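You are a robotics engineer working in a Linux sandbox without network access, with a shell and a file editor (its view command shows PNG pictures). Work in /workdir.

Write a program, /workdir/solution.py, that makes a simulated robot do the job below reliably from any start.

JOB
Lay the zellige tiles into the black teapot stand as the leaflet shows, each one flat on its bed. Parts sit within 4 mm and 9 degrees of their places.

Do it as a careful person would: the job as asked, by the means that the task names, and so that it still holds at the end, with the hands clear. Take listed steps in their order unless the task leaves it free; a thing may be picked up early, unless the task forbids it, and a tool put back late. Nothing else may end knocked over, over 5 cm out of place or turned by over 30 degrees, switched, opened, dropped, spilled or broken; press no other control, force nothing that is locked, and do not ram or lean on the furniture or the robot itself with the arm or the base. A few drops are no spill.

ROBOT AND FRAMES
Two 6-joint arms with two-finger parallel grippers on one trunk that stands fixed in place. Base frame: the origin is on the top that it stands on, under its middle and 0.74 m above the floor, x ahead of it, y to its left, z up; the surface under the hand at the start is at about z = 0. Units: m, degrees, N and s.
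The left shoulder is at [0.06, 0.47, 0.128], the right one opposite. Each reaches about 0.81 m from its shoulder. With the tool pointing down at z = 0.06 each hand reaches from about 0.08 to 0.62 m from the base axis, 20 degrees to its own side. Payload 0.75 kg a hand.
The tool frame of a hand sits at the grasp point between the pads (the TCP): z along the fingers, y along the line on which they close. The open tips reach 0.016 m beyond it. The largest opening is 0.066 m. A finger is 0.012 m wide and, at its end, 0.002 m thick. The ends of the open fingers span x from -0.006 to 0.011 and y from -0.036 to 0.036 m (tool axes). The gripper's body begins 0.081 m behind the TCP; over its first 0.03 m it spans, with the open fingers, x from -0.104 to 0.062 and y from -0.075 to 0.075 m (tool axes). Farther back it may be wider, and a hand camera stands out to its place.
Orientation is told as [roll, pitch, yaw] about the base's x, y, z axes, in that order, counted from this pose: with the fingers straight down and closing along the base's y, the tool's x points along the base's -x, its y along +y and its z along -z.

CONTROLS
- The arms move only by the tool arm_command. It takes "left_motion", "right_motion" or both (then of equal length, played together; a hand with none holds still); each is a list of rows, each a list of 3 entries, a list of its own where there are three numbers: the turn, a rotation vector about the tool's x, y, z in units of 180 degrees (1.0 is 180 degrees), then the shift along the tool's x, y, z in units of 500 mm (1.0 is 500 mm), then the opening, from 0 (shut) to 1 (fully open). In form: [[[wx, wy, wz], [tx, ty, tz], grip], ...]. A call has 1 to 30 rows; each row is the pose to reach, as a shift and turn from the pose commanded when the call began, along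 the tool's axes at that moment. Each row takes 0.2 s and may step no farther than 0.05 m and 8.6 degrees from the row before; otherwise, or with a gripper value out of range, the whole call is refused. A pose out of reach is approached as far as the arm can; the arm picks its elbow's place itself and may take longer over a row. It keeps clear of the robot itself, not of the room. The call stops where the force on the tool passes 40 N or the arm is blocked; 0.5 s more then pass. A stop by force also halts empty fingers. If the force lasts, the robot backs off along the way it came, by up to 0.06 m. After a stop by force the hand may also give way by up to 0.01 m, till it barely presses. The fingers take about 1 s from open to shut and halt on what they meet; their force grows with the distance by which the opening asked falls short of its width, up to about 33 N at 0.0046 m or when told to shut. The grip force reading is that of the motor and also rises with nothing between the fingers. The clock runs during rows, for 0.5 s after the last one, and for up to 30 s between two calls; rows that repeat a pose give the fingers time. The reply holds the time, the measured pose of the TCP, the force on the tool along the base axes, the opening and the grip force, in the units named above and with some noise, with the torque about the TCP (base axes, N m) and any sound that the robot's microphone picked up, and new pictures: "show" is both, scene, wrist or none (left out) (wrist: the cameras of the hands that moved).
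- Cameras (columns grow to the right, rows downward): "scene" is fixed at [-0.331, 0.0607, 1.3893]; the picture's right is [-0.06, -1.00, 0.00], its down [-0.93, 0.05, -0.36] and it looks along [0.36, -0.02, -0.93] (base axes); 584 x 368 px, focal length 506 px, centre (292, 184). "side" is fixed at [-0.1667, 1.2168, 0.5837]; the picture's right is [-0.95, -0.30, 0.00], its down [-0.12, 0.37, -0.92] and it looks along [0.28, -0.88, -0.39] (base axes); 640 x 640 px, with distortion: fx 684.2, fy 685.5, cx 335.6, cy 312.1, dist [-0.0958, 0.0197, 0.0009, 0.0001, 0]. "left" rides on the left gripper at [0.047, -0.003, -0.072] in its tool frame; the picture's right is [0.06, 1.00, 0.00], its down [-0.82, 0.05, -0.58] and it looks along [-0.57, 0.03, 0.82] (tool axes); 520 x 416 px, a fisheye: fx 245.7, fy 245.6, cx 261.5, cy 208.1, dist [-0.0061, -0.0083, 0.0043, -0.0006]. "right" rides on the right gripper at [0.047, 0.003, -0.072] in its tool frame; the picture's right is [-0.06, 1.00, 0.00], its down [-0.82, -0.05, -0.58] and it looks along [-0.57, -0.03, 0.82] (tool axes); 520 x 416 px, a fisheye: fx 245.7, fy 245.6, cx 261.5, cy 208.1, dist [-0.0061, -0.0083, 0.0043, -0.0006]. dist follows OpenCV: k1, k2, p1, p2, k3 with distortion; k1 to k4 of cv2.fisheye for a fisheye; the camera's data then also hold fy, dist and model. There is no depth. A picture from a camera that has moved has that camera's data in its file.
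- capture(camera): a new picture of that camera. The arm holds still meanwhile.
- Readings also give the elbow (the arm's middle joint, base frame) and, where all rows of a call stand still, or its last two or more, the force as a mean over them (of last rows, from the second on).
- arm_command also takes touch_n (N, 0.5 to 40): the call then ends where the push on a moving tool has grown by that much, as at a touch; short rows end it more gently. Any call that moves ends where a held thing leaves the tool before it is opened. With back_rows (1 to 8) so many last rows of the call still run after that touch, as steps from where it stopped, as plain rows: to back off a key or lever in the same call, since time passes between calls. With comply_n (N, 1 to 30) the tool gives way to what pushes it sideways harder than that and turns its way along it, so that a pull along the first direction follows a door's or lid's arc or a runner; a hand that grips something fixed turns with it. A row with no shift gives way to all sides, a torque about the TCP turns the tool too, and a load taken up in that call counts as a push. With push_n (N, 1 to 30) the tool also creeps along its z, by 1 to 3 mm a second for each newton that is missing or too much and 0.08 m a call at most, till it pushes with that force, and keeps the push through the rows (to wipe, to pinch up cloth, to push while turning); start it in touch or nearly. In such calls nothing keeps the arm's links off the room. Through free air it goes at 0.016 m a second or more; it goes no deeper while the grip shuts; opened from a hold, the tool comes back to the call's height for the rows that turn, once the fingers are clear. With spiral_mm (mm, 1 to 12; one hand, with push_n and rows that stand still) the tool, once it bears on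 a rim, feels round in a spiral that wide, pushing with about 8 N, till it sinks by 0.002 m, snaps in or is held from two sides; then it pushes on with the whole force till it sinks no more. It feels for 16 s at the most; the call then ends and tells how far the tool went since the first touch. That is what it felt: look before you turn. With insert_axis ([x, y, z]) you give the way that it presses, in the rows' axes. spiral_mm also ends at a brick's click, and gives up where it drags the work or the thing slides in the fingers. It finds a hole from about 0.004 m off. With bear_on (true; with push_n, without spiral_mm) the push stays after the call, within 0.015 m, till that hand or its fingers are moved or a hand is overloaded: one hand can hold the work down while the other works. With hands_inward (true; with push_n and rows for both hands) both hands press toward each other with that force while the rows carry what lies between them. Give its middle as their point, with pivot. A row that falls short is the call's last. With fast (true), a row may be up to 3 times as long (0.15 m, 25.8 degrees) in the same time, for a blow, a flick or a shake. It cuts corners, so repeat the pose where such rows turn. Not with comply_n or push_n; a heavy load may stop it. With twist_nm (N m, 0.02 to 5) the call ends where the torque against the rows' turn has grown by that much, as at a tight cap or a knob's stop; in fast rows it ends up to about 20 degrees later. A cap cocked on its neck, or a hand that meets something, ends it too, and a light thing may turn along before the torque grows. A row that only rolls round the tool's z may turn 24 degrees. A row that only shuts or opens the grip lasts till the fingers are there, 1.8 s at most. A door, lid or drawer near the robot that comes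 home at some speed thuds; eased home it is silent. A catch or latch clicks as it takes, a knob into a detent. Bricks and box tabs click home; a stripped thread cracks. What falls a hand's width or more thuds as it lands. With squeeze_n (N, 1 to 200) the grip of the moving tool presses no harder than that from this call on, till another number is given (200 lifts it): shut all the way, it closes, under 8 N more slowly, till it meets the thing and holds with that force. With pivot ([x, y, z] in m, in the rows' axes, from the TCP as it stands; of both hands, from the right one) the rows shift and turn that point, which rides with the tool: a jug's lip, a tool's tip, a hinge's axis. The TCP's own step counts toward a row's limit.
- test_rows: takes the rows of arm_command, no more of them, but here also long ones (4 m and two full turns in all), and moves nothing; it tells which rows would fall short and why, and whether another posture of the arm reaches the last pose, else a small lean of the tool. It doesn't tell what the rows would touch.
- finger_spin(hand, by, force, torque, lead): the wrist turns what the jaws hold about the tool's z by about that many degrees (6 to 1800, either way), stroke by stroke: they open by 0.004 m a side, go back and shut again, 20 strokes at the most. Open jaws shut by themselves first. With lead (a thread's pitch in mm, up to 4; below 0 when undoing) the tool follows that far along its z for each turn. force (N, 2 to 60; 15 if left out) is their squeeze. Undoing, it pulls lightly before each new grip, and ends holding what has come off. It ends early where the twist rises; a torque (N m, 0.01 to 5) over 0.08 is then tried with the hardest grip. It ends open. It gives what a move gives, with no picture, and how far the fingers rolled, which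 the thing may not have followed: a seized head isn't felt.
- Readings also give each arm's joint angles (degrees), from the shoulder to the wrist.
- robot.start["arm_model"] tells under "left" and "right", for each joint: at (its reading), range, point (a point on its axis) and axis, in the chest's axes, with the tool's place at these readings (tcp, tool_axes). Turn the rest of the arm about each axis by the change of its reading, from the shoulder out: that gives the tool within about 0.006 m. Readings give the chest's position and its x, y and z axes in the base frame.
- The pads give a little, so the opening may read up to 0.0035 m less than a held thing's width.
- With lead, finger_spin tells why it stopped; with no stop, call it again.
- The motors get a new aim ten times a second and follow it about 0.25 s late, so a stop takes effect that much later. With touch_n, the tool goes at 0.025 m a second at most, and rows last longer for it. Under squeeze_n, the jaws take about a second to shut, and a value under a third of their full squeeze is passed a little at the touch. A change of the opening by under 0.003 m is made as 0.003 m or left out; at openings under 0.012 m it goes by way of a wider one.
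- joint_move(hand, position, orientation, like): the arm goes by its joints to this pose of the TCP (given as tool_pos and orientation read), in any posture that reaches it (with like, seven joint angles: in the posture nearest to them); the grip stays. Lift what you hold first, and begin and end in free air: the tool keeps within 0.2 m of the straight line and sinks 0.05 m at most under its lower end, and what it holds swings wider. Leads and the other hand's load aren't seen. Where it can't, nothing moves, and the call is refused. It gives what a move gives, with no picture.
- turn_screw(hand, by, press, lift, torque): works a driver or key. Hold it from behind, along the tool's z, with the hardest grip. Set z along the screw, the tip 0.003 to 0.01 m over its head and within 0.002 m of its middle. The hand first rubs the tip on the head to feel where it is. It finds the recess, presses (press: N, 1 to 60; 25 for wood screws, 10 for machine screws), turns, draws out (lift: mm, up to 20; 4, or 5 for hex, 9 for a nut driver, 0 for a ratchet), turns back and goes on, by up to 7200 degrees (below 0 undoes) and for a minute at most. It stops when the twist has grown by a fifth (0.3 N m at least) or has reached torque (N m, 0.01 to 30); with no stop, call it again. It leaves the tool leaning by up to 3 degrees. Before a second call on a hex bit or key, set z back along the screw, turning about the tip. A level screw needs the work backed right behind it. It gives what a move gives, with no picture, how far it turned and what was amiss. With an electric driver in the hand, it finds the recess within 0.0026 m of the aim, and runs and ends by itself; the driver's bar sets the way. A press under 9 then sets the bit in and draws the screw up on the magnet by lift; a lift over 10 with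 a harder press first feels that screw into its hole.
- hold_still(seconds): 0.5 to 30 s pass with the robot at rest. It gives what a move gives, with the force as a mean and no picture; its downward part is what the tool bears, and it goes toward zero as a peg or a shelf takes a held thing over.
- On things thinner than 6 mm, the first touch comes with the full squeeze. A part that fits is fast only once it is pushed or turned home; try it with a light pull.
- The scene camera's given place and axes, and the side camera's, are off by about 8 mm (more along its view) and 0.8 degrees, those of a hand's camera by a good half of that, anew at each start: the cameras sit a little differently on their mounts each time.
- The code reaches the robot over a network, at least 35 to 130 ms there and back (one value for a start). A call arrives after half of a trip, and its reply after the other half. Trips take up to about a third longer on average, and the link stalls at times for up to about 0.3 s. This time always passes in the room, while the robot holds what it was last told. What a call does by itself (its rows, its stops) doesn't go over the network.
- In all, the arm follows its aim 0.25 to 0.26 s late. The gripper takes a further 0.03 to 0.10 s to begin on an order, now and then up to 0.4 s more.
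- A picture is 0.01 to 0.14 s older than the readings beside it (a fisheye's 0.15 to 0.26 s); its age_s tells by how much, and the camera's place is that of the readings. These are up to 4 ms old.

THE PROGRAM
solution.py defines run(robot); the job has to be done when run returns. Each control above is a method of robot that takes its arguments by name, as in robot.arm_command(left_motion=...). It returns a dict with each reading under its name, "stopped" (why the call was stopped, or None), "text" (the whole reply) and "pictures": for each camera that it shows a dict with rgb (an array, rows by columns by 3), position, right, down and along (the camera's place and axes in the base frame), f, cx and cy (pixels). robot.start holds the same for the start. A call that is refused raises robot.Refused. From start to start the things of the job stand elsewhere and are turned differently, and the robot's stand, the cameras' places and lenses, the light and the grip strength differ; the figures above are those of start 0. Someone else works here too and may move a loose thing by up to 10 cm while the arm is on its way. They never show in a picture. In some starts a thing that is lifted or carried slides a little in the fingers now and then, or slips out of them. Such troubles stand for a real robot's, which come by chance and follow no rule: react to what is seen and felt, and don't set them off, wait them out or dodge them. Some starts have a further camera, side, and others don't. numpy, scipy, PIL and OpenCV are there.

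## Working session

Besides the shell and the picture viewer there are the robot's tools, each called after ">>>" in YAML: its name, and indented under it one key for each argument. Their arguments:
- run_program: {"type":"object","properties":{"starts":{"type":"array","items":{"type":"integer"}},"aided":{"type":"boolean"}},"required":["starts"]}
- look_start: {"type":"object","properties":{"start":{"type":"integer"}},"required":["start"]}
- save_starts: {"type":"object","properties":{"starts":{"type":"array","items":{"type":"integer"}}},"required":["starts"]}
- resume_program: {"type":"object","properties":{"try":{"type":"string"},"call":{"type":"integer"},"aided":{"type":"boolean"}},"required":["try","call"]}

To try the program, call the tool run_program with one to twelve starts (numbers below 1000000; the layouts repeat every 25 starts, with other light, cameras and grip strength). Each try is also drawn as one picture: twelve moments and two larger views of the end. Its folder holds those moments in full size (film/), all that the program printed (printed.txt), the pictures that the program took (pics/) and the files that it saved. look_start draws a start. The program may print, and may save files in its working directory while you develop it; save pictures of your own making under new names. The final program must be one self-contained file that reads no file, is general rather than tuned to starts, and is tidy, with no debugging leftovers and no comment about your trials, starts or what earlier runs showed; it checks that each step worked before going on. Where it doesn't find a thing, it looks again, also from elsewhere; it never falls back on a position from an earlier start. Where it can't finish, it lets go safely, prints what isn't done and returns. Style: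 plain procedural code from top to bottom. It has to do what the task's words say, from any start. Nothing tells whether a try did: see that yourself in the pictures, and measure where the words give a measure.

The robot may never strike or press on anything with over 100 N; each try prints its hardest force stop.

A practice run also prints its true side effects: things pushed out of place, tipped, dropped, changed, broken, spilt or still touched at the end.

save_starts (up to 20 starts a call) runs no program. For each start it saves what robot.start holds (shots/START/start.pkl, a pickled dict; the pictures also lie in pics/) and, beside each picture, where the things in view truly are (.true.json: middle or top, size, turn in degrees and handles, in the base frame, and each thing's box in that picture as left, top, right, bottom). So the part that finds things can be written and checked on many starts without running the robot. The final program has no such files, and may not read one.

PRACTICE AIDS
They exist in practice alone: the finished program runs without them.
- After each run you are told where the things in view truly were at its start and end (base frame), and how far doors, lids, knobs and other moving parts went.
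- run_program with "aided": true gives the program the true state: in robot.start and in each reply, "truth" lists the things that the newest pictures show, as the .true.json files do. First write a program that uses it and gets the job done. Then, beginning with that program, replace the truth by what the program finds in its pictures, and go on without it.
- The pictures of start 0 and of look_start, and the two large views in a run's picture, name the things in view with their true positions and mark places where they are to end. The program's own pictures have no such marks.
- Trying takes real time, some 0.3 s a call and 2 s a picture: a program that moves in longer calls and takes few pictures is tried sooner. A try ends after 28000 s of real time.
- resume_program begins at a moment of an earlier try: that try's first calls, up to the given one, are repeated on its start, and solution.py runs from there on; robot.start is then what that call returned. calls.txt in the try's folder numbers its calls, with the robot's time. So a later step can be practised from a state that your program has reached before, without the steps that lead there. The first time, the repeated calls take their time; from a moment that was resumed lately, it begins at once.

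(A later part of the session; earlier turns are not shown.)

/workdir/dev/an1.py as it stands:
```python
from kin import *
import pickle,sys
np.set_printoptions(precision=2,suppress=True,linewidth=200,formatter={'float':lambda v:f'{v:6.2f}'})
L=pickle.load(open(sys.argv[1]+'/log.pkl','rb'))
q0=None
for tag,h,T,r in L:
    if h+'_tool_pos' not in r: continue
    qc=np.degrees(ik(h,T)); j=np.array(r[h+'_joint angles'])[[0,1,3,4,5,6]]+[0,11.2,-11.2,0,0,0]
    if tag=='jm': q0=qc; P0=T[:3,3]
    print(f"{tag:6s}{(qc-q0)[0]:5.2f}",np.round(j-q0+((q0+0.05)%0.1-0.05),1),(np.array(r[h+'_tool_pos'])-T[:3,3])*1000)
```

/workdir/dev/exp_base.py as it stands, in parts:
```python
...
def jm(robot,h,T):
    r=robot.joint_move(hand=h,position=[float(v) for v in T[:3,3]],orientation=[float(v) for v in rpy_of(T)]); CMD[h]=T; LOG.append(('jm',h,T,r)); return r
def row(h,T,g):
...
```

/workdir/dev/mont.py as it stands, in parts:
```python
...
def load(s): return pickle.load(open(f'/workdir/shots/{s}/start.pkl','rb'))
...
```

```bash
cd /workdir/dev; python3 an1.py ../runs/007_start3
```

```text
jm     0.00 [ -0.10   0.60  -0.30  -0.10   0.70  -0.40] [  0.10  -1.30  -3.40]
same   0.00 [ -0.10   0.60  -0.20  -0.10   0.50  -0.40] [  0.10  -1.00  -4.10]
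same   0.00 [ -0.10   0.60  -0.20  -0.10   0.50  -0.40] [  0.10  -1.10  -4.30]
same   0.00 [ -0.10   0.60  -0.20  -0.10   0.50  -0.40] [  0.00  -1.20  -4.50]
same   0.00 [ -0.10   0.60  -0.20  -0.10   0.50  -0.40] [  0.00  -1.20  -4.60]
same   0.00 [ -0.10   0.70  -0.10  -0.10   0.50  -0.40] [ -0.10  -1.30  -4.90]
same   0.00 [ -0.10   0.70  -0.10  -0.10   0.50  -0.40] [ -0.10  -1.30  -5.10]
same   0.00 [ -0.10   0.70  -0.10  -0.10   0.50  -0.40] [ -0.20  -1.40  -5.20]
same   0.00 [ -0.10   0.70  -0.10  -0.10   0.50  -0.40] [ -0.20  -1.40  -5.40]
stair  0.06 [ -0.10   0.70  -0.00  -0.10   0.40  -0.40] [  0.65  -1.34  -5.09]
stair  0.12 [ -0.10   0.70   0.30  -0.10   0.10  -0.30] [  1.00  -1.77  -6.09]
stair  0.18 [ -0.10   0.70   0.30   0.30   0.10  -0.30] [  1.06  -1.10  -5.49]
stair  0.24 [ -0.10   0.70   0.40   0.30   0.20  -0.20] [  1.41  -1.63  -5.19]
stair  0.30 [  0.10   0.70   0.50   0.30   0.20  -0.10] [  1.06  -1.45  -5.00]
stair  0.36 [  0.10   0.90   0.70   0.30   0.40  -0.10] [  1.02  -2.77  -6.80]
stair  0.42 [  0.20   0.90   0.70   0.30   0.40  -0.00] [  1.07  -2.40  -5.91]
stair  0.48 [  0.20   0.90   0.70   0.60   0.50  -0.00] [  1.03  -1.81  -5.32]
stair  0.54 [  0.20   0.90   0.80   0.60   0.60  -0.00] [  1.58  -2.13  -4.73]
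stair  0.60 [  0.30   0.90   0.80   0.60   0.60   0.10] [  1.43  -1.64  -3.95]
stair  0.66 [  0.30   1.00   1.00   0.60   0.50   0.10] [  1.79  -2.15  -4.56]
stair  0.72 [  0.50   1.30   1.10   0.60   1.00   0.20] [  0.45  -3.46  -6.78]
stair  0.78 [  0.50   1.40   1.00   0.60   1.20   0.20] [  1.10  -3.76  -6.40]
stair  0.84 [  0.50   1.40   1.10   0.60   0.90   0.30] [  2.06  -2.87  -6.13]
stair  0.90 [  0.50   1.40   1.10   0.90   1.00   0.60] [  1.31  -2.57  -5.65]
stair  0.96 [  0.60   1.40   1.10   0.90   1.00   0.60] [  2.17  -2.47  -4.98]
stair  1.02 [  0.60   1.40   1.50   0.90   0.70   0.80] [  2.23  -2.86  -6.21]
stair  1.08 [  0.60   1.40   1.50   1.20   0.80   0.80] [  2.39  -2.55  -5.74]
stair  1.14 [  0.70   1.50   1.60   1.20   0.80   0.80] [  2.34  -2.14  -5.07]
stair  1.20 [  0.80   1.80   1.70   1.20   1.40   1.00] [  1.30  -3.93  -7.21]
stair  1.26 [  1.00   1.80   1.60   1.20   1.40   1.10] [  0.56  -3.32  -6.65]
stair  1.32 [  1.10   1.80   1.60   1.20   1.30   1.20] [  1.42  -2.40  -5.99]
stair  1.38 [  1.10   1.80   1.70   1.40   1.30   1.20] [  1.07  -2.08  -5.53]
stair  1.44 [  1.10   1.80   1.80   1.40   1.30   1.20] [  1.63  -2.16  -5.38]
stair  1.50 [  1.20   1.80   1.90   1.50   1.30   1.30] [  1.09  -2.44  -5.22]
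stair  1.56 [  1.20   1.90   1.90   1.40   1.30   1.30] [  1.95  -2.21  -4.57]
stair  1.62 [  1.30   2.10   2.00   1.90   1.70   1.30] [  0.61  -2.78  -6.03]
stair  1.68 [  1.30   2.10   1.90   1.90   1.70   1.30] [  1.37  -2.65  -5.38]
stair  1.74 [  1.30   2.30   2.00   1.90   1.90   1.30] [  1.83  -2.91  -5.34]
stair  1.80 [  1.40   2.30   2.00   1.90   1.90   1.50] [  1.89  -2.58  -4.99]
stair  1.86 [  1.50   2.30   2.10   1.90   1.70   1.60] [  1.45  -1.94  -5.06]
stair  1.92 [  1.50   2.30   2.20   1.90   1.70   1.60] [  2.00  -2.10  -4.72]
stair  1.98 [  1.70   2.30   2.40   1.90   1.70   1.70] [  1.56  -2.26  -4.88]
stair  2.04 [  1.70   2.30   2.50   2.10   1.80   1.70] [  1.52  -2.51  -4.95]
stair  2.10 [  1.70   2.30   2.60   2.20   1.80   1.70] [  1.88  -2.46  -4.62]
stair  2.16 [  1.70   2.70   2.70   2.20   2.30   1.70] [  1.44  -4.61  -6.59]
stair  2.22 [  1.70   2.70   2.70   2.20   2.40   1.70] [  2.20  -4.46  -5.97]
stair  2.28 [  1.70   2.70   2.70   2.20   2.30   1.80] [  2.86  -4.00  -5.44]
stair  2.34 [  1.80   2.70   2.70   2.50   2.20   1.80] [  2.52  -3.34  -4.92]
stair  2.40 [  1.80   2.70   2.80   2.50   2.20   1.80] [  2.88  -3.28  -4.60]
same   2.40 [  1.90   2.70   2.80   2.50   2.30   1.90] [  1.88  -2.98  -4.70]
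same   2.40 [  2.00   2.70   2.80   2.50   2.30   1.90] [  1.78  -3.08  -4.80]
same   2.40 [  2.00   2.70   2.80   2.50   2.30   1.90] [  1.68  -3.08  -5.00]
same   2.40 [  2.00   2.70   2.80   2.50   2.30   2.00] [  1.58  -3.18  -5.10]
same   2.40 [  2.00   2.80   2.80   2.50   2.30   2.00] [  1.58  -3.18  -5.20]
same   2.40 [  2.00   2.80   2.90   2.50   2.30   2.00] [  1.48  -3.28  -5.30]
same   2.40 [  2.00   2.80   2.90   2.50   2.30   2.00] [  1.38  -3.28  -5.40]
same   2.40 [  2.00   2.80   2.90   2.50   2.30   2.00] [  1.38  -3.38  -5.50]
still  2.40 [  2.00   2.80   2.90   2.50   2.40   2.00] [  1.18  -3.38  -5.70]
still  2.40 [  2.00   2.80   2.90   2.50   2.40   2.00] [  0.98  -3.78  -5.90]
still  2.40 [  2.00   2.80   2.90   2.50   2.40   2.00] [  0.88  -3.78  -6.10]
still  2.40 [  2.00   2.80   2.90   2.50   2.40   2.00] [  0.78  -3.88  -6.30]
back  -2.50 [ -2.60  -0.60  -1.60  -2.30  -2.00  -2.70] [ -2.80  -4.08 -21.63]
back   0.00 [ -0.20   0.50  -0.00   0.00  -0.20  -0.60] [  1.50  -0.10  -4.50]
stair  0.06 [ -0.20   0.50   0.30   0.00  -0.20  -0.50] [  1.45  -1.24  -5.79]
stair  0.12 [ -0.20   0.50   0.40   0.00  -0.00  -0.50] [  1.80  -1.97  -5.09]
stair  0.18 [ -0.20   0.60   0.40   0.30   0.20  -0.50] [  1.56  -1.70  -4.89]
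stair  0.24 [ -0.20   0.80   0.40   0.20   0.30  -0.40] [  2.21  -2.33  -5.39]
stair  0.30 [ -0.00   0.80   0.40   0.20   0.50  -0.30] [  1.66  -2.35  -4.80]
stair  0.36 [ -0.00   0.80   0.70   0.20   0.40  -0.30] [  2.12  -2.87  -5.40]
stair  0.42 [ -0.00   0.80   0.70   0.50   0.40  -0.30] [  2.07  -2.30  -4.81]
stair  0.48 [ -0.00   0.80   0.80   0.50   0.50  -0.30] [  2.23  -3.01  -4.92]
stair  0.54 [  0.10   0.90   0.80   0.50   0.50  -0.10] [  2.08  -2.53  -4.53]
stair  0.60 [  0.10   0.90   1.00   0.50   0.50  -0.10] [  2.73  -2.94  -4.75]
stair  0.66 [  0.30   0.90   1.00   0.50   0.60  -0.00] [  2.09  -2.55  -4.36]
stair  0.72 [  0.40   1.40   1.10   0.60   1.10  -0.00] [  1.15  -4.26  -7.38]
stair  0.78 [  0.40   1.40   1.10   0.70   0.80  -0.00] [  2.10  -3.16  -6.70]
stair  0.84 [  0.40   1.40   1.40   0.70   0.60  -0.00] [  2.26  -3.57  -7.43]
stair  0.90 [  0.40   1.40   1.40   1.00   1.00  -0.00] [  1.51  -4.27  -6.85]
stair  0.96 [  0.40   1.40   1.40   1.00   0.90  -0.00] [  2.47  -3.77  -6.18]
stair  1.02 [  0.60   1.40   1.40   1.00   1.10   0.20] [  1.73  -3.66  -5.51]
stair  1.08 [  0.70   1.40   1.50   1.00   1.10   0.30] [  1.69  -3.15  -5.14]
stair  1.14 [  0.70   1.40   1.50   1.00   1.00   0.30] [  2.54  -2.94  -4.57]
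stair  1.20 [  0.70   1.50   1.60   1.00   1.00   0.80] [  3.10  -3.03  -4.21]
stair  1.26 [  0.80   1.60   1.60   1.40   1.30   0.90] [  1.66  -3.22  -5.15]
stair  1.32 [  0.80   1.70   1.60   1.30   1.40   0.90] [  2.52  -3.50  -4.99]
stair  1.38 [  1.00   1.70   1.90   1.30   1.30   0.90] [  1.77  -3.38  -5.53]
stair  1.44 [  1.10   1.80   1.90   1.30   1.40   1.00] [  1.63  -3.46  -5.58]
stair  1.50 [  1.10   1.80   1.90   1.60   1.50   1.00] [  1.39  -3.24  -4.72]
stair  1.56 [  1.10   1.80   2.30   1.60   1.20   1.00] [  2.05  -3.51  -5.87]
stair  1.62 [  1.20   1.90   2.30   1.60   1.60   1.10] [  1.11  -4.28  -6.03]
stair  1.68 [  1.20   1.90   2.40   1.70   1.40   1.10] [  1.87  -3.75  -5.68]
stair  1.74 [  1.20   2.00   2.40   1.90   1.50   1.10] [  1.73  -3.81  -6.14]
stair  1.80 [  1.20   2.10   2.40   1.90   1.70   1.20] [  2.29  -4.18  -5.89]
stair  1.86 [  1.40   2.10   2.40   1.90   1.70   1.30] [  2.25  -3.64  -5.16]
stair  1.92 [  1.50   2.20   2.40   1.90   1.80   1.40] [  1.60  -3.20  -4.72]
stair  1.98 [  1.60   2.20   2.40   1.90   1.80   1.60] [  2.06  -2.86  -3.98]
stair  2.04 [  1.70   2.50   2.50   1.90   2.30   1.60] [  1.42  -4.41  -6.15]
stair  2.10 [  1.70   2.50   2.50   2.10   2.10   1.60] [  1.98  -3.46  -5.52]
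stair  2.16 [  1.70   2.50   2.50   2.10   2.10   1.60] [  2.74  -3.41  -4.89]
stair  2.22 [  1.80   2.60   2.50   2.10   2.30   1.70] [  2.00  -3.36  -4.57]
stair  2.28 [  1.80   2.60   2.70   2.40   2.30   1.70] [  1.96  -3.00  -4.24]
stair  2.34 [  1.80   2.60   2.70   2.40   2.30   1.70] [  2.62  -3.04  -3.82]
stair  2.40 [  1.90   2.60   3.10   2.40   2.20   1.70] [  2.38  -4.28  -5.30]
```

```bash
cd /workdir/dev; cat > p0_head.py <<'E'
"""Lays the zellige tiles into the teapot stand in the leaflet's order: star, blue, green, white."""
import itertools
from types import SimpleNamespace

import cv2
import numpy as np
from scipy.ndimage import map_coordinates
from scipy.optimize import least_squares
from scipy.spatial.transform import Rotation

DEG = np.pi / 180
MM = 0.001
EIGHTH = 45 * DEG


# ---------------------------------------------------------------- poses

def frame(position=(0, 0, 0), turn=(0, 0, 0)):
    T = np.eye(4)
    T[:3, :3] = Rotation.from_rotvec(turn).as_matrix()
    T[:3, 3] = position
    return T


def flat(x, y, z, yaw):
    return frame((x, y, z), (0, 0, yaw))


def inv(T):
    return np.linalg.inv(T)


def apply(T, points):
    return np.asarray(points, float) @ T[:3, :3].T + T[:3, 3]


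def turn_of(T):
    return Rotation.from_matrix(T[:3, :3]).as_rotvec()


def twist_of(T):
    return np.r_[T[:3, 3], turn_of(T)]


def yaw_of(T):
    return np.arctan2(T[1, 0], T[0, 0])


def tilt_of(T):
    return np.arccos(np.clip(T[2, 2], -1, 1))


def wrap(angle, period=2 * np.pi):
    return (angle + period / 2) % period - period / 2


def polar(radius, angle):
    return np.stack([radius * np.cos(angle), radius * np.sin(angle)], -1)


def at_height(points, z):
    points = np.asarray(points, float)
    return np.concatenate([points, np.full(points.shape[:-1] + (1,), z)], -1)


def shifted(T, x=0.0, y=0.0, z=0.0):
    return frame((x, y, z)) @ T


def gap(A, B):
    """Horizontal distance between two poses."""
    return np.hypot(*(A[:2, 3] - B[:2, 3]))

E
cat > p1_shapes.py <<'E'

# ---------------------------------------------------------------- the stand, the tiles and the fingers

STAND_RADIUS, RIM_Z, BED_Z = 104 * MM, 26 * MM, 18 * MM
THICK, GLAZE = 16 * MM, 8 * MM
TOP_Z = BED_Z + THICK


def star_outline(tip):
    return polar(np.tile([tip, tip * 0.76537], 8), np.arange(16) * EIGHTH / 2)


def petal_outline(length, width):
    a, b = length / 2, width / 2
    return np.array([(a, 0), (a - b, b), (0.41421 * b - a, b), (-a, 0), (0.41421 * b - a, -b), (a - b, -b)])


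def diamond_outline(length):
    return np.array([(1, 0), (0, 0.41421), (-1, 0), (0, -0.41421)]) * length / 2


RECESS = polar(np.tile([89.2, 61.8, 72.6, 61.8], 8) * MM, np.arange(32) * EIGHTH / 4)
OUTLINE = {"star": star_outline(30 * MM), "blue": petal_outline(45 * MM, 22 * MM),
           "green": petal_outline(45 * MM, 22 * MM), "white": diamond_outline(51 * MM)}
SYMMETRY = {"star": EIGHTH, "blue": 2 * np.pi, "green": 2 * np.pi, "white": np.pi}
# Mixes of red, green and blue in which a thing stands out from whatever may lie beside it.
CONTRAST = {"star": (0.3, 0.7, -1.0), "blue": (-0.7, -0.3, 1.0), "green": (-0.8, 1.0, -0.2), "white": (0.0, 0.4, 0.6),
            "bed": (0.35, 0.35, 0.3), "rim": (-0.8, -0.2, 0.0)}

# Corners of the finger on the tool's +y side, with y counted from half the opening.
TIP_X, TIP_Z = 3 * MM, 15.7 * MM
TIP_FRONT, TIP_REAR = np.array([7.85, 0, 15.7]) * MM, np.array([-1.85, 0, 15.7]) * MM
TIP_OUTER, BACK_OUTER = np.array([7.85, 2.06, 15.7]) * MM, np.array([14.0, 14.93, -14.6]) * MM
ROOT_REAR, KNUCKLE = np.array([-23.7, 6.03, -44.6]) * MM, np.array([24.0, 0.0, -36.0]) * MM

E
cat > p2_vision.py <<'E'

# ---------------------------------------------------------------- cameras and outline fitting

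def given_pose(picture):
    u, _, v = np.linalg.svd(np.array([picture["right"], picture["down"], picture["along"]], float).T)
    T = frame(picture["position"])
    T[:3, :3] = u @ v
    return T


def make_view(picture, pose):
    """A picture with its lens, the best known pose of its camera, and the pixels that show the table."""
    rgb = cv2.GaussianBlur(np.asarray(picture["rgb"], np.float32), (0, 0), 0.6)
    view = SimpleNamespace(rgb=rgb, pose=pose, fisheye=picture.get("model") == "fisheye", dist=picture.get("dist"),
                           focal=np.array([picture["f"], picture.get("fy", picture["f"])]),
                           centre=np.array([picture["cx"], picture["cy"]]), clear=np.zeros(rgb.shape[:2], np.uint8))
    view.clear[2:-2, 2:-2] = 1
    if view.fisheye:
        rows, cols = np.indices(view.clear.shape)
        view.clear[np.hypot(cols - view.centre[0], rows - view.centre[1]) > 1.05 * view.focal[0]] = 0
    return view


def project(view, points):
    c = (np.asarray(points, float) - view.pose[:3, 3]) @ view.pose[:3, :3]
    r = np.hypot(c[..., 0], c[..., 1]) + 1e-12
    if view.fisheye:
        angle = np.arctan2(r, c[..., 2])
        scale = angle * np.polyval(np.r_[view.dist[::-1], 1], angle ** 2) / r
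    else:
        scale = 1 / np.maximum(c[..., 2], 1e-6)
    return view.centre + view.focal * c[..., :2] * scale[..., None]


def is_clear(view, pixels):
    at = np.clip(np.round(pixels), 0, np.array(view.clear.shape[::-1]) - 1).astype(int)
    return view.clear[at[..., 1], at[..., 0]] > 0


def cover(view, corners, margin):
    """Marks the pixels that a polygon in space takes up as not clear."""
    border = np.concatenate([np.linspace(a, b, 12) for a, b in zip(corners, np.roll(corners, -1, 0))])
    pixels = np.round(project(view, border)).astype(np.int32)
    cv2.fillPoly(view.clear, [pixels], 0)
    cv2.polylines(view.clear, [pixels], True, 0, 2 * margin + 1)


def cover_fingers(view, tool, opening):
    far = np.array([0, 0.2, 0])
    for corners in ([TIP_FRONT, TIP_OUTER, 1.6 * BACK_OUTER - 0.6 * TIP_OUTER, ROOT_REAR, TIP_REAR],
                    [KNUCKLE, KNUCKLE + far, ROOT_REAR + far, ROOT_REAR],
                    [ROOT_REAR, ROOT_REAR + far, (-0.1, 0.2, -0.1), (-0.03, 0.003, -0.1)]):
        for side in (1, -1):
            cover(view, apply(tool, (np.array(corners) + (0, opening / 2, 0)) * (1, side, 1)), 2)


def covered_by_tile(view, kind, pose):
    """A copy of the view without the pixels of a tile."""
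    view = SimpleNamespace(**{**vars(view), "clear": view.clear.copy()})
    top, bottom = (apply(pose, at_height(OUTLINE[kind], z)) for z in (0, -THICK))
    cover(view, top, 3)
    for i in range(len(top)):
        cover(view, np.array([top[i - 1], top[i], bottom[i], bottom[i - 1]]), 3)
    return view


def along_outline(outline, step, margin):
    """Points on the sides of a counter-clockwise outline, with the outward normals."""
    points, normals = [], []
    for a, b in zip(outline, np.roll(outline, -1, 0)):
        length = np.linalg.norm(b - a)
        way = (b - a) / length
        s = np.linspace(margin, length - margin, max(2, round((length - 2 * margin) / step) + 1))
        points.append(a + s[:, None] * way)
        normals.append(np.tile([way[1], -way[0], 0.0], (len(s), 1)))
    return np.concatenate(points), np.concatenate(normals)


def edge_set(points, normals, mix, weight=1.0):
    """One row for each edge point: place, direction of the edge, way out of the thing, colour mix, weight."""
    n = len(points)
    return np.c_[points, np.cross((0, 0, 1), normals), normals, np.tile(mix, (n, 1)), np.full(n, weight)]


def moved_edges(T, edges):
    return np.c_[apply(T, edges[:, :3]), edges[:, 3:6] @ T[:3, :3].T, edges[:, 6:9] @ T[:3, :3].T, edges[:, 9:]]


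def find_edges(view, edges, reach):
    """Seeks each edge across its line in the picture; gives the pixel, the normal there and a weight."""
    pixels = project(view, edges[:, :3])
    way = project(view, edges[:, :3] + 1e-4 * edges[:, 3:6]) - pixels
    way /= np.linalg.norm(way, axis=1, keepdims=True)
    normal = np.c_[way[:, 1], -way[:, 0]]
    normal *= np.sign(np.sum((project(view, edges[:, :3] + 1e-4 * edges[:, 6:9]) - pixels) * normal, 1))[:, None]
    steps = np.arange(-np.ceil(2 * reach) - 3, np.ceil(2 * reach) + 4) / 2
    spots = pixels[:, None, None] + normal[:, None, None] * steps[:, None] + way[:, None, None] * np.array([-1, 0, 1])[:, None, None]
    profile = sum(edges[:, 9 + c, None] * map_coordinates(view.rgb[..., c], (spots[..., 1], spots[..., 0]), order=1).mean(1)
                  for c in range(3))
    fall, steps = profile[:, :-4] - profile[:, 4:], steps[2:-2]
    best = 1 + np.argmax(fall[:, 1:-1] * (1 - 0.4 * (steps[1:-1] / reach) ** 2), 1)
    rows = np.arange(len(best))
    for _ in range(2):
        best = np.clip(best + np.argmax([fall[rows, best + k] for k in (-1, 0, 1)], 0) - 1, 1, len(steps) - 2)
    a, b, c = (fall[rows, best + k] for k in (-1, 0, 1))
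    offset = steps[best] + 0.25 * np.clip((a - c) / np.minimum(a - 2 * b + c, -1e-9), -1, 1)
    found = pixels + normal * offset[:, None]
    usable = is_clear(view, pixels)
    strength = np.clip((b - 4) / 10, 0, 1) * (b >= a) * (b >= c) * is_clear(view, found)
    return found, normal, strength * usable, usable


def fit_pose(view, edges_at, pose, spread, reaches, prior=None):
    """Moves a rigid thing until its edges lie on those in the picture.

    edges_at(eye) gives the edges to be seen from a point, both in the thing's frame; spread is how far the pose may be
    off the prior along and about its own axes. Also tells which share of the edge points in view match, and how many.
    """
    prior = pose if prior is None else prior
    share = count = 0
    for reach in reaches:
        edges = edges_at(apply(inv(pose), view.pose[:3, 3]))
        if len(edges) < 6:
            return pose, 0, 0
        found, normal, strength, usable = find_edges(view, moved_edges(pose, edges), reach)
        points = edges[:, :3]
        for scale in np.geomspace(max(reach / 2, 0.5), max(reach / 6, 0.3), 4):
            pixels = project(view, apply(pose, points))
            miss = np.sum((found - pixels) * normal, 1)
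            slope = np.stack([np.sum((project(view, apply(pose, points + 1e-5 * e)) - pixels) * normal, 1) / 1e-5
                              for e in np.eye(3)], 1)
            J = np.c_[slope, np.cross(points, slope)]
            weight = edges[:, 12] * strength / (1 + (miss / scale) ** 2) ** 2 / (2 * scale) ** 2
            pull = 1 / np.square(spread)
            step = np.linalg.solve(J.T @ (J * weight[:, None]) + np.diag(pull),
                                   J.T @ (weight * miss) + pull * twist_of(inv(pose) @ prior))
            pose = pose @ frame(step[:3], step[3:])
        count = np.sum((np.abs(miss) < 0.8) & (strength > 0.2))
        share = count / max(usable.sum(), 1)
    return pose, share, count


def tile_edges(kind, eye, focal=246):
    """The border of a tile's glaze as seen from the eye. A tile's frame sits in the middle of its top."""
    points, normals = along_outline(OUTLINE[kind], 1.2 * MM, 1.5 * MM)
    top, seam = at_height(points, 0), at_height(points, -GLAZE)
    facing = np.sum((eye - top) * normals, 1)
    band = focal * GLAZE * facing / np.sum((eye - top) ** 2, 1)
    return np.concatenate([edge_set(top[band < 0.4], normals[band < 0.4], CONTRAST[kind]),
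                           edge_set(seam[band > 3], normals[band > 3], CONTRAST[kind], 0.5)])


def height_map(laid):
    """Heights over the stand, in its frame, at 0.5 mm a cell."""
    heights = np.zeros((480, 480), np.float32)
    shapes = [(polar(STAND_RADIUS, np.arange(90) * 4 * DEG), RIM_Z), (RECESS, BED_Z)]
    shapes += [(apply(pose, at_height(OUTLINE[kind], 0))[:, :2], pose[2, 3]) for kind, pose in laid]
    for outline, z in shapes:
        cv2.fillPoly(heights, [np.round((outline * 2000 + 240) * 8).astype(np.int32)], float(z), shift=3)
    return heights


def height_at(heights, points):
    cell = np.clip(np.round(points[..., :2] * 2000 + 240), 0, 479).astype(int)
    return heights[cell[..., 1], cell[..., 0]]


def in_sight(heights, points, eye):
    rise = np.arange(1.5, 19, 0.75)[:, None] * MM
    path = points + (eye - points) * (rise / (eye[2] - points[:, 2]))[..., None]
    return np.all(height_at(heights, path) < path[..., 2], 0)


def stand_edges(laid, heights, eye):
    """The edges of the stand and of the tiles in it as seen from the eye, in the stand's frame."""
    ring = at_height(polar(1.0, np.arange(240) * 1.5 * DEG), 0)
    ring = ring[ring @ eye < STAND_RADIUS]
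    outer = edge_set(ring * STAND_RADIUS + (0, 0, RIM_Z), ring, CONTRAST["rim"])
    points, normals = along_outline(RECESS, 1.5 * MM, 2 * MM)
    wall_shows = np.sum((eye[:2] - points) * normals[:, :2], 1) < 0
    points = np.c_[points, np.where(wall_shows, BED_Z, RIM_Z)]
    beside = points - 2 * MM * normals
    behind = beside + (beside - eye) * ((beside[:, 2] - BED_Z) / (eye[2] - beside[:, 2]))[:, None]
    bare = (height_at(heights, behind - 3 * MM * normals) < BED_Z + MM) & in_sight(heights, behind, eye)
    sets = [outer[in_sight(heights, outer[:, :3] - 2 * MM * ring, eye)],
            edge_set(points[bare], normals[bare], CONTRAST["bed"])]
    for kind, pose in laid:
        edges = moved_edges(pose, tile_edges(kind, apply(inv(pose), eye)))
        edges[:, 12] *= 0.3
        sets.append(edges[in_sight(heights, edges[:, :3] + 0.7 * MM * edges[:, 6:9], eye)])
    return np.concatenate(sets)


def finger_edges(opening):
    sets = []
    for a, b, span, count, out in ((TIP_OUTER, BACK_OUTER, (0.03, 0.75), 24, (1, 0.3, 0.5)),
                                   (TIP_FRONT, TIP_REAR, (0.15, 0.85), 8, (0, -1, 0)),
                                   (TIP_REAR, ROOT_REAR, (0.03, 0.9), 30, (0, -1, 0))):
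        points = a + np.linspace(*span, count)[:, None] * (b - a) + (0, opening / 2, 0)
        for side in (1, -1):
            rest = np.r_[(b - a) / np.linalg.norm(b - a) * (1, side, 1), np.multiply(out, (1, side, 1)), CONTRAST["rim"], 1]
            sets.append(np.c_[points * (1, side, 1), np.tile(rest, (count, 1))])
    return np.concatenate(sets)


def find_mount(picture, nominal, opening):
    """Where the hand's camera truly sits, from the outline of the open fingers, and how well that matched."""
    view = make_view(picture, np.eye(4))
    edges = finger_edges(opening)
    shifts = np.array(list(itertools.product(np.arange(-15, 16), np.arange(-10, 11), np.arange(-14, 15, 2)))) * MM
    view.pose = nominal
    red = cv2.GaussianBlur(np.log(view.rgb[..., 0] + 8), (0, 0), 1.2)
    inner, outer = (project(view, (edges[::2, :3] + d * edges[::2, 6:9])[None] + shifts[:, None]) for d in (-0.7 * MM, 0.7 * MM))
    inner, outer = (map_coordinates(red, (p[..., 1], p[..., 0]), order=1) for p in (inner, outer))
    start = frame(shifts[np.argmax(np.clip(outer - inner, -0.8, 0.8).mean(1))])
    tool, share, _ = fit_pose(view, lambda eye: edges, start, [5 * MM] * 3 + [0.35 * DEG] * 3, (4, 3, 2, 1.5), np.eye(4))
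    return inv(tool) @ nominal, share


def top_view(view, centre, half, cell, z):
    """The picture as a map of a level plane: colours, which cells are seen, and the cells' places."""
    x, y = (c + np.arange(-h, h + cell / 2, cell) for c, h in zip(centre, half))
    places = np.stack(np.meshgrid(x, y), -1)
    pixels = project(view, at_height(places, z)).astype(np.float32)
    return cv2.remap(view.rgb, pixels[..., 0], pixels[..., 1], cv2.INTER_LINEAR), is_clear(view, pixels), places


def seek_stand(view, centre, half):
    """The stand's rough pose within a window: a dark grey ring in the wood, light inside its notched edge."""
    cell = 2 * MM
    rgb, seen, places = top_view(view, centre, np.add(half, 0.13), cell, RIM_Z)
    warmth = (rgb[..., 0] - rgb[..., 2]) / (rgb[..., 0] + rgb[..., 2] + 10)
    wood = seen & (warmth > np.percentile(warmth[seen], 70))
    warmth, light = warmth / np.median(warmth[wood]), rgb[..., 0] / np.median(rgb[wood][:, 0])
    is_wood = np.clip((warmth - 0.7) * 5, -1, 1) * seen
    is_dark = np.clip((0.68 - light) * 6, -1, 1) * seen
    grid = np.stack(np.meshgrid(*[np.arange(-62, 63) * cell] * 2), -1)
    radius = np.linalg.norm(grid, axis=-1)
    ring = 1.0 * ((radius > STAND_RADIUS) & (radius < 0.124)) - ((radius < STAND_RADIUS) & (radius > 0.08))
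    around = cv2.filter2D(is_wood.astype(np.float32), -1, ring.astype(np.float32), borderType=cv2.BORDER_CONSTANT)
    best = (-np.inf, None)
    for yaw in np.arange(-21, 24, 3) * DEG:
        pattern = ((radius < STAND_RADIUS) * 1.0).astype(np.float32)
        cv2.fillPoly(pattern, [np.round((apply(flat(0, 0, 0, yaw), at_height(RECESS, 0))[:, :2] / cell + 62) * 8).astype(np.int32)], -1.0, shift=3)
        pattern[radius < 0.055] = 0
        score = around + cv2.filter2D(is_dark.astype(np.float32), -1, pattern, borderType=cv2.BORDER_CONSTANT)
        score /= np.abs(ring).sum() + np.abs(pattern).sum()
        at = np.unravel_index(np.argmax(score), score.shape)
        best = max(best, (score[at], flat(*places[at], 0, yaw)), key=lambda b: b[0])
    return best[1], best[0]

E
cat > dl.py <<'E'
import pickle, json, time, sys, os
_d=os.path.dirname(os.path.abspath(__file__))
import glob
for _f in sorted(glob.glob(_d+'/p[0-9]_*.py')): exec(compile(open(_f).read(),_f,'exec'))
np.set_printoptions(precision=2,suppress=True,linewidth=200)
import kin
def draw(view,edges_world,sc=2,im=None,col=(0,0,255),gam=.7):
    if im is None:
        im=cv2.resize(view.rgb[:,:,::-1],None,fx=sc,fy=sc,interpolation=cv2.INTER_CUBIC); im=(255*(np.clip(im,0,255)/255.)**gam).astype(np.uint8)
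        m=cv2.resize(view.clear,None,fx=sc,fy=sc,interpolation=cv2.INTER_NEAREST)
        cs,_=cv2.findContours(m,cv2.RETR_LIST,cv2.CHAIN_APPROX_NONE); cv2.drawContours(im,cs,-1,(255,255,0),1)
    if len(edges_world):
        for u in project(view,edges_world[:,:3]):
            cv2.circle(im,tuple(int(round(v)) for v in (u+.5)*sc-.5),1 if sc>2 else 0,col,-1)
    return im
def sheet(ims,cols,name='v.png'):
    H=max(i.shape[0] for i in ims);W=max(i.shape[1] for i in ims)
    ims=[np.pad(i,((0,H-i.shape[0]),(0,W-i.shape[1]),(0,0))) for i in ims]
    while len(ims)%cols: ims.append(np.zeros_like(ims[0]))
    cv2.imwrite(_d+'/'+name,np.vstack([np.hstack(ims[i:i+cols]) for i in range(0,len(ims),cols)]))
E
cat > cal1.py <<'E'
from dl import *
out={}; ims=[]
for s in (0,2):
    L=pickle.load(open(f'../runs/005_start{s}/log.pkl','rb')); tr=L[-1][3]['t']
    S=flat(*tr[0]['centre'][:2],0,wrap(tr[0]['yaw']*DEG,EIGHTH))
    for hh in ('right','left'):
        rs=[(tag,T,r) for tag,h,T,r in L if h==hh and r.get('pictures') and tag in('finger','stand','tile')]
        rd=lambda r:kin.pose(r[hh+'_tool_pos'],r[hh+'_orientation'])
        Ms=[inv(rd(r))@given_pose(r['pictures'][hh]) for _,_,r in rs]
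        M0=Ms[0]@frame(*np.split(np.mean([twist_of(inv(Ms[0])@M) for M in Ms],0),2))
        print('nominal',twist_of(M0)[:3]*1000,twist_of(M0)[3:]/DEG,np.std([twist_of(inv(M0)@M) for M in Ms],0)*np.r_[[1000]*3,[1/DEG]*3])
        t=time.time(); M,sh=find_mount(rs[0][2]['pictures'][hh],M0,0.066); print('mount',(M[:3,3]-M0[:3,3])*1000,turn_of(M@inv(M0))/DEG,sh,time.time()-t)
        H=height_map([]); rec=[]
        for k,(tag,T,r) in enumerate(rs):
            if tag!='stand':
                rec.append((tag,T,r,None)); continue
            p=r['pictures'][hh]; tool=given_pose(p)@inv(M0); v=make_view(p,tool@M); cover_fingers(v,tool,0.066)
            t=time.time(); P,sc=seek_stand(v,S[:2,3],(0.04,0.04)); t1=time.time()-t
            P,share,n=fit_pose(v,lambda e:stand_edges([],H,e),P,[0.02]*3+[4*DEG]*3,(14,10,7,5,3,2,1.5))
            print(k,round(sc,2),round(share,2),n,twist_of(inv(S)@P)[:3]*1000,twist_of(inv(S)@P)[3:]/DEG,round(t1,2),round(time.time()-t-t1,2))
            rec.append((tag,T,r,S@inv(P)@v.pose if share>0.6 else None))
            if k%8==0: ims.append(draw(v,moved_edges(P,stand_edges([],H,apply(inv(P),v.pose[:3,3]))),1))
        out[s,hh]=(M0,M,rec,tr)
pickle.dump(out,open('cal1.pkl','wb')); sheet(ims,4)
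E
python3 cal1.py
```

```text
nominal [ 47.78   2.66 -70.66] [-26.91 -28.5   90.11] [0.57 0.38 0.28 0.03 0.03 0.03]
mount [-5.12  1.92 -2.89] [-0.07 -0.3   0.23] 1.0 0.1823880672454834
7 0.33 0.42 184 [ 5.53 -5.61 -3.9 ] [ -2.36  -1.46 -23.9 ] 0.05 0.07
8 0.38 0.69 337 [ 5.28 -8.17 -4.17] [-1.52 -1.03 -3.69] 0.04 0.07
9 0.57 0.68 383 [ 4.7  -9.76 -3.13] [-1.8  -1.11 -3.84] 0.04 0.07
10 0.43 0.78 295 [ 4.4  -1.93 -5.12] [-1.68 -2.08 -3.6 ] 0.04 0.06
11 0.37 0.38 192 [ 4.19 -6.97 -4.61] [ -2.59  -0.55 -23.4 ] 0.04 0.07
12 0.36 0.39 164 [ 2.36 -4.38 -3.97] [ -1.6   -0.22 -23.03] 0.04 0.07
13 0.33 0.41 216 [ 2.54 -8.95 -4.94] [-0.25 -1.77 -0.56] 0.04 0.07
14 0.26 0.4 134 [ -1.83 -10.13  -2.95] [  0.76  -0.22 -23.83] 0.04 0.06
15 0.21 0.3 125 [ -1.02 -13.61  -4.28] [  1.93  -2.33 -15.15] 0.04 0.07
16 0.37 0.69 397 [ 5.94 -7.11 -4.36] [-2.32 -1.67 -3.93] 0.04 0.08
17 0.37 0.41 195 [ 5.85 -9.92 -2.95] [-0.8   1.52 19.87] 0.04 0.07
18 0.34 0.76 350 [  2.42 -10.5   -4.56] [-2.07 -0.1  -3.68] 0.04 0.07
19 0.34 0.41 183 [  4.96 -11.73  -3.71] [ 0.7  -0.71 15.65] 0.04 0.07
20 0.29 0.37 189 [ 5.69 -8.74 -6.57] [-1.22  2.05 20.46] 0.04 0.07
21 0.33 0.34 192 [ 4.17 -9.44 -4.38] [ -2.16  -1.   -22.24] 0.04 0.07
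22 0.39 0.65 318 [ 3.73 -6.69 -3.93] [-1.85 -1.01 -3.77] 0.04 0.07
23 0.35 0.77 331 [ 4.37 -6.05 -4.26] [-1.68 -0.78 -3.61] 0.04 0.08
24 0.34 0.84 305 [ 7.35 -3.83 -4.88] [-1.65 -1.17 -3.66] 0.04 0.07
25 0.28 0.38 191 [ 2.7  -8.62 -4.58] [ -1.05  -1.11 -22.83] 0.04 0.07
26 0.32 0.4 178 [  1.56 -11.18  -4.13] [ 0.47  0.32 17.19] 0.06 0.07
27 0.29 0.35 187 [ 3.28 -8.7  -5.12] [ -1.98  -0.27 -23.52] 0.04 0.07
28 0.25 0.25 128 [ -1.19 -16.07  -2.46] [ 1.54 -3.57  8.88] 0.04 0.07
nominal [ 47.65  -2.96 -72.49] [-28.1  -26.41  83.53] [0.28 0.23 0.18 0.03 0.03 0.03]
mount [ 5.52 -1.79 -5.35] [-0.25  0.24 -0.45] 1.0 0.17306756973266602
7 0.49 0.69 381 [-3.76 -1.56 -0.14] [-0.94  1.27  1.75] 0.04 0.08
8 0.41 0.37 204 [-3.92 -1.06 -2.19] [  0.35   2.49 -18.22] 0.04 0.08
9 0.35 0.29 149 [-10.42  -1.89  -2.37] [ 0.58 -3.6  -9.04] 0.04 0.11
10 0.37 0.41 205 [-6.27 -1.83 -2.97] [  1.07   1.64 -21.36] 0.04 0.07
11 0.44 0.33 172 [-3.31 -1.71 -0.93] [-0.57  1.84 19.99] 0.04 0.08
12 0.5 0.72 385 [-2.34 -2.78  0.75] [-1.21  1.11  2.1 ] 0.04 0.08
13 0.45 0.72 356 [-4.15 -1.75 -1.1 ] [-0.77  1.6   1.89] 0.05 0.08
14 0.53 0.45 230 [-2.31 -1.36 -0.87] [-1.    1.39 21.52] 0.04 0.07
15 0.42 0.66 298 [-2.98 -1.02 -0.95] [-1.12  1.52  1.49] 0.04 0.07
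16 0.49 0.37 189 [-2.31 -0.16 -1.59] [ -1.37   0.62 -22.43] 0.04 0.07
17 0.47 0.71 353 [-3.9  -2.22 -0.49] [-1.64  1.4   1.26] 0.04 0.11
18 0.42 0.73 351 [-2.8  -2.46  0.25] [-0.87  1.36  1.61] 0.04 0.07
19 0.37 0.69 325 [-3.29 -0.39 -1.46] [-1.02  1.96  1.88] 0.04 0.08
20 0.32 0.42 180 [-4.17  0.43 -2.11] [-0.25  0.92 21.38] 0.04 0.08
21 0.46 0.78 385 [-2.83 -0.53 -1.96] [-1.23  1.46  1.58] 0.04 0.08
22 0.4 0.34 191 [-4.95 -0.88 -2.11] [ -0.13   1.42 -20.65] 0.04 0.08
23 0.48 0.52 290 [-1.59 -2.7  -1.08] [-1.05  3.67 -0.58] 0.04 0.09
24 0.4 0.25 122 [-5.43 -6.48 -1.77] [ -0.05  -0.64 -11.05] 0.04 0.08
25 0.45 0.37 211 [-3.57 -1.52 -2.48] [ -1.18   1.06 -19.45] 0.04 0.08
26 0.39 0.8 339 [-2.06 -2.08 -0.16] [-0.92  1.16  1.64] 0.04 0.08
27 0.5 0.8 365 [-2.82 -2.45 -0.72] [-0.96  1.42  1.68] 0.04 0.07
28 0.48 0.67 348 [-2.51 -1.91 -0.34] [-1.14  1.24  2.05] 0.04 0.07
nominal [ 47.14   2.89 -70.54] [-26.92 -28.5   90.16] [0.72 0.44 0.36 0.07 0.05 0.05]
mount [ 2.19 -0.91 -2.03] [ 0.43 -0.01  0.45] 1.0 0.1897592544555664
7 0.33 0.32 152 [ 2.88 -2.41 -2.93] [-1.39  0.12 21.86] 0.04 0.08
8 0.38 0.37 193 [ 3.03 -1.63 -2.85] [ -0.76  -1.82 -20.8 ] 0.04 0.08
9 0.55 0.69 391 [ 5.59 -0.21 -1.6 ] [-1.32 -1.    3.75] 0.04 0.08
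10 0.45 0.75 307 [ 2.46 -7.23 -3.48] [-1.44 -1.48  3.83] 0.04 0.07
11 0.38 0.37 194 [ 5.58 -2.33 -3.48] [ -0.86   0.22 -20.58] 0.04 0.08
12 0.39 0.77 352 [ 5.88 -4.52 -3.04] [-1.64 -1.04  3.82] 0.04 0.08
13 0.35 0.32 176 [ 2.54 -5.08 -3.97] [-0.29 -2.09 12.03] 0.04 0.08
14 0.28 0.74 280 [ 8.58 -1.14 -2.03] [-1.52 -1.46  4.07] 0.04 0.07
15 0.21 0.33 156 [ 3.87 -2.98 -4.06] [ -0.35  -1.48 -14.39] 0.04 0.08
16 0.36 0.32 182 [ 2.73 -2.73 -3.07] [-1.6  -1.16 15.1 ] 0.04 0.08
17 0.39 0.42 222 [ 7.54 -1.08 -1.61] [  0.18   1.52 -18.92] 0.04 0.08
18 0.36 0.78 385 [ 6.65  0.03 -2.91] [-1.05 -1.4   3.92] 0.04 0.08
19 0.34 0.4 195 [ 6.47 -0.54 -2.39] [ -0.19   1.42 -20.11] 0.04 0.08
20 0.29 0.37 202 [ 2.78 -1.96 -4.32] [ -1.7   -0.91 -15.44] 0.04 0.08
21 0.4 0.38 221 [ 5.46 -2.5  -2.89] [ -1.89  -1.02 -15.99] 0.04 0.09
22 0.45 0.62 309 [ 5.77 -1.65 -2.32] [-1.47 -1.13  3.85] 0.04 0.07
23 0.36 0.31 148 [ 3.56 -2.22 -2.92] [-1.55 -1.56 -3.98] 0.04 0.08
24 0.35 0.4 151 [ 0.05 -5.65 -3.66] [ -0.05  -1.18 -14.77] 0.04 0.07
25 0.29 0.36 194 [ 4.97 -1.42 -2.47] [ -1.27  -1.31 -16.81] 0.04 0.1
26 0.34 0.8 386 [ 7.09 -0.72 -2.89] [-1.33 -1.55  4.03] 0.04 0.07
27 0.33 0.26 153 [  2.67 -11.3   -4.97] [ 4.66 -3.48 13.86] 0.04 0.08
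28 0.27 0.5 274 [ 4.65 -3.55 -4.18] [-1.46 -1.01  5.04] 0.04 0.08
nominal [ 47.28  -2.93 -72.61] [-28.1  -26.4   83.59] [0.44 0.29 0.2  0.05 0.05 0.04]
mount [ 5.09 -1.45 -0.75] [ 0.03 -0.06 -0.23] 1.0 0.16768479347229004
7 0.47 0.26 146 [-16.05   5.     3.35] [ 0.73  2.13 -7.31] 0.04 0.08
8 0.42 0.3 172 [-18.95  11.35  -2.92] [ 1.67 -0.93 -6.37] 0.04 0.08
9 0.36 0.29 159 [-17.6   10.71  -1.86] [ 0.37  0.08 13.44] 0.04 0.08
10 0.35 0.37 187 [-18.74  13.23  -3.07] [ -1.22   2.88 -13.  ] 0.04 0.07
11 0.4 0.27 137 [-15.68   5.46   4.11] [0.73 2.2  9.52] 0.04 0.07
12 0.44 0.69 376 [-9.14  6.17  4.34] [-1.36  6.12  4.18] 0.04 0.11
13 0.42 0.36 169 [-13.37   8.28   1.75] [ -0.72   5.89 -15.48] 0.07 0.22
14 0.52 0.44 231 [-10.03   9.09   2.36] [ 0.14  6.49 23.36] 0.08 0.09
15 0.41 0.3 123 [-14.95   6.28   0.52] [ 0.85 -0.02 -9.67] 0.06 0.09
16 0.44 0.26 133 [-13.35  10.47   0.42] [ -0.97   3.62 -10.69] 0.04 0.09
17 0.47 0.75 352 [-15.49   7.54   5.6 ] [-1.78  6.96  2.44] 0.04 0.08
18 0.43 0.77 355 [-12.85   5.17   8.17] [-1.68  6.97  2.93] 0.04 0.08
19 0.4 0.39 184 [-13.53   9.64   0.71] [ -1.68   5.52 -16.95] 0.04 0.08
20 0.34 0.39 176 [-15.37  12.97  -4.  ] [ 0.59  2.96 18.69] 0.04 0.08
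21 0.47 0.28 122 [-20.49  10.14   0.93] [-0.59  0.36 14.09] 0.04 0.09
22 0.37 0.29 168 [-20.33  11.73  -4.08] [ 0.38 -0.63 -6.93] 0.04 0.09
23 0.43 0.28 150 [-18.82   4.03   3.53] [ 0.13  1.15 -7.54] 0.05 0.09
24 0.35 0.69 308 [-6.85  8.29  2.72] [-1.    6.38  4.36] 0.04 0.08
25 0.43 0.28 151 [-19.8   10.66   0.24] [ -0.02  -3.14 -10.89] 0.04 0.08
26 0.4 0.81 339 [-10.52   5.5    8.25] [-1.6   6.79  3.18] 0.04 0.08
27 0.48 0.82 358 [-12.46   6.59   5.14] [-1.21  6.86  3.33] 0.04 0.08
28 0.42 0.29 147 [-14.54   5.37   2.08] [-1.24  2.29 10.45] 0.05 0.08
```

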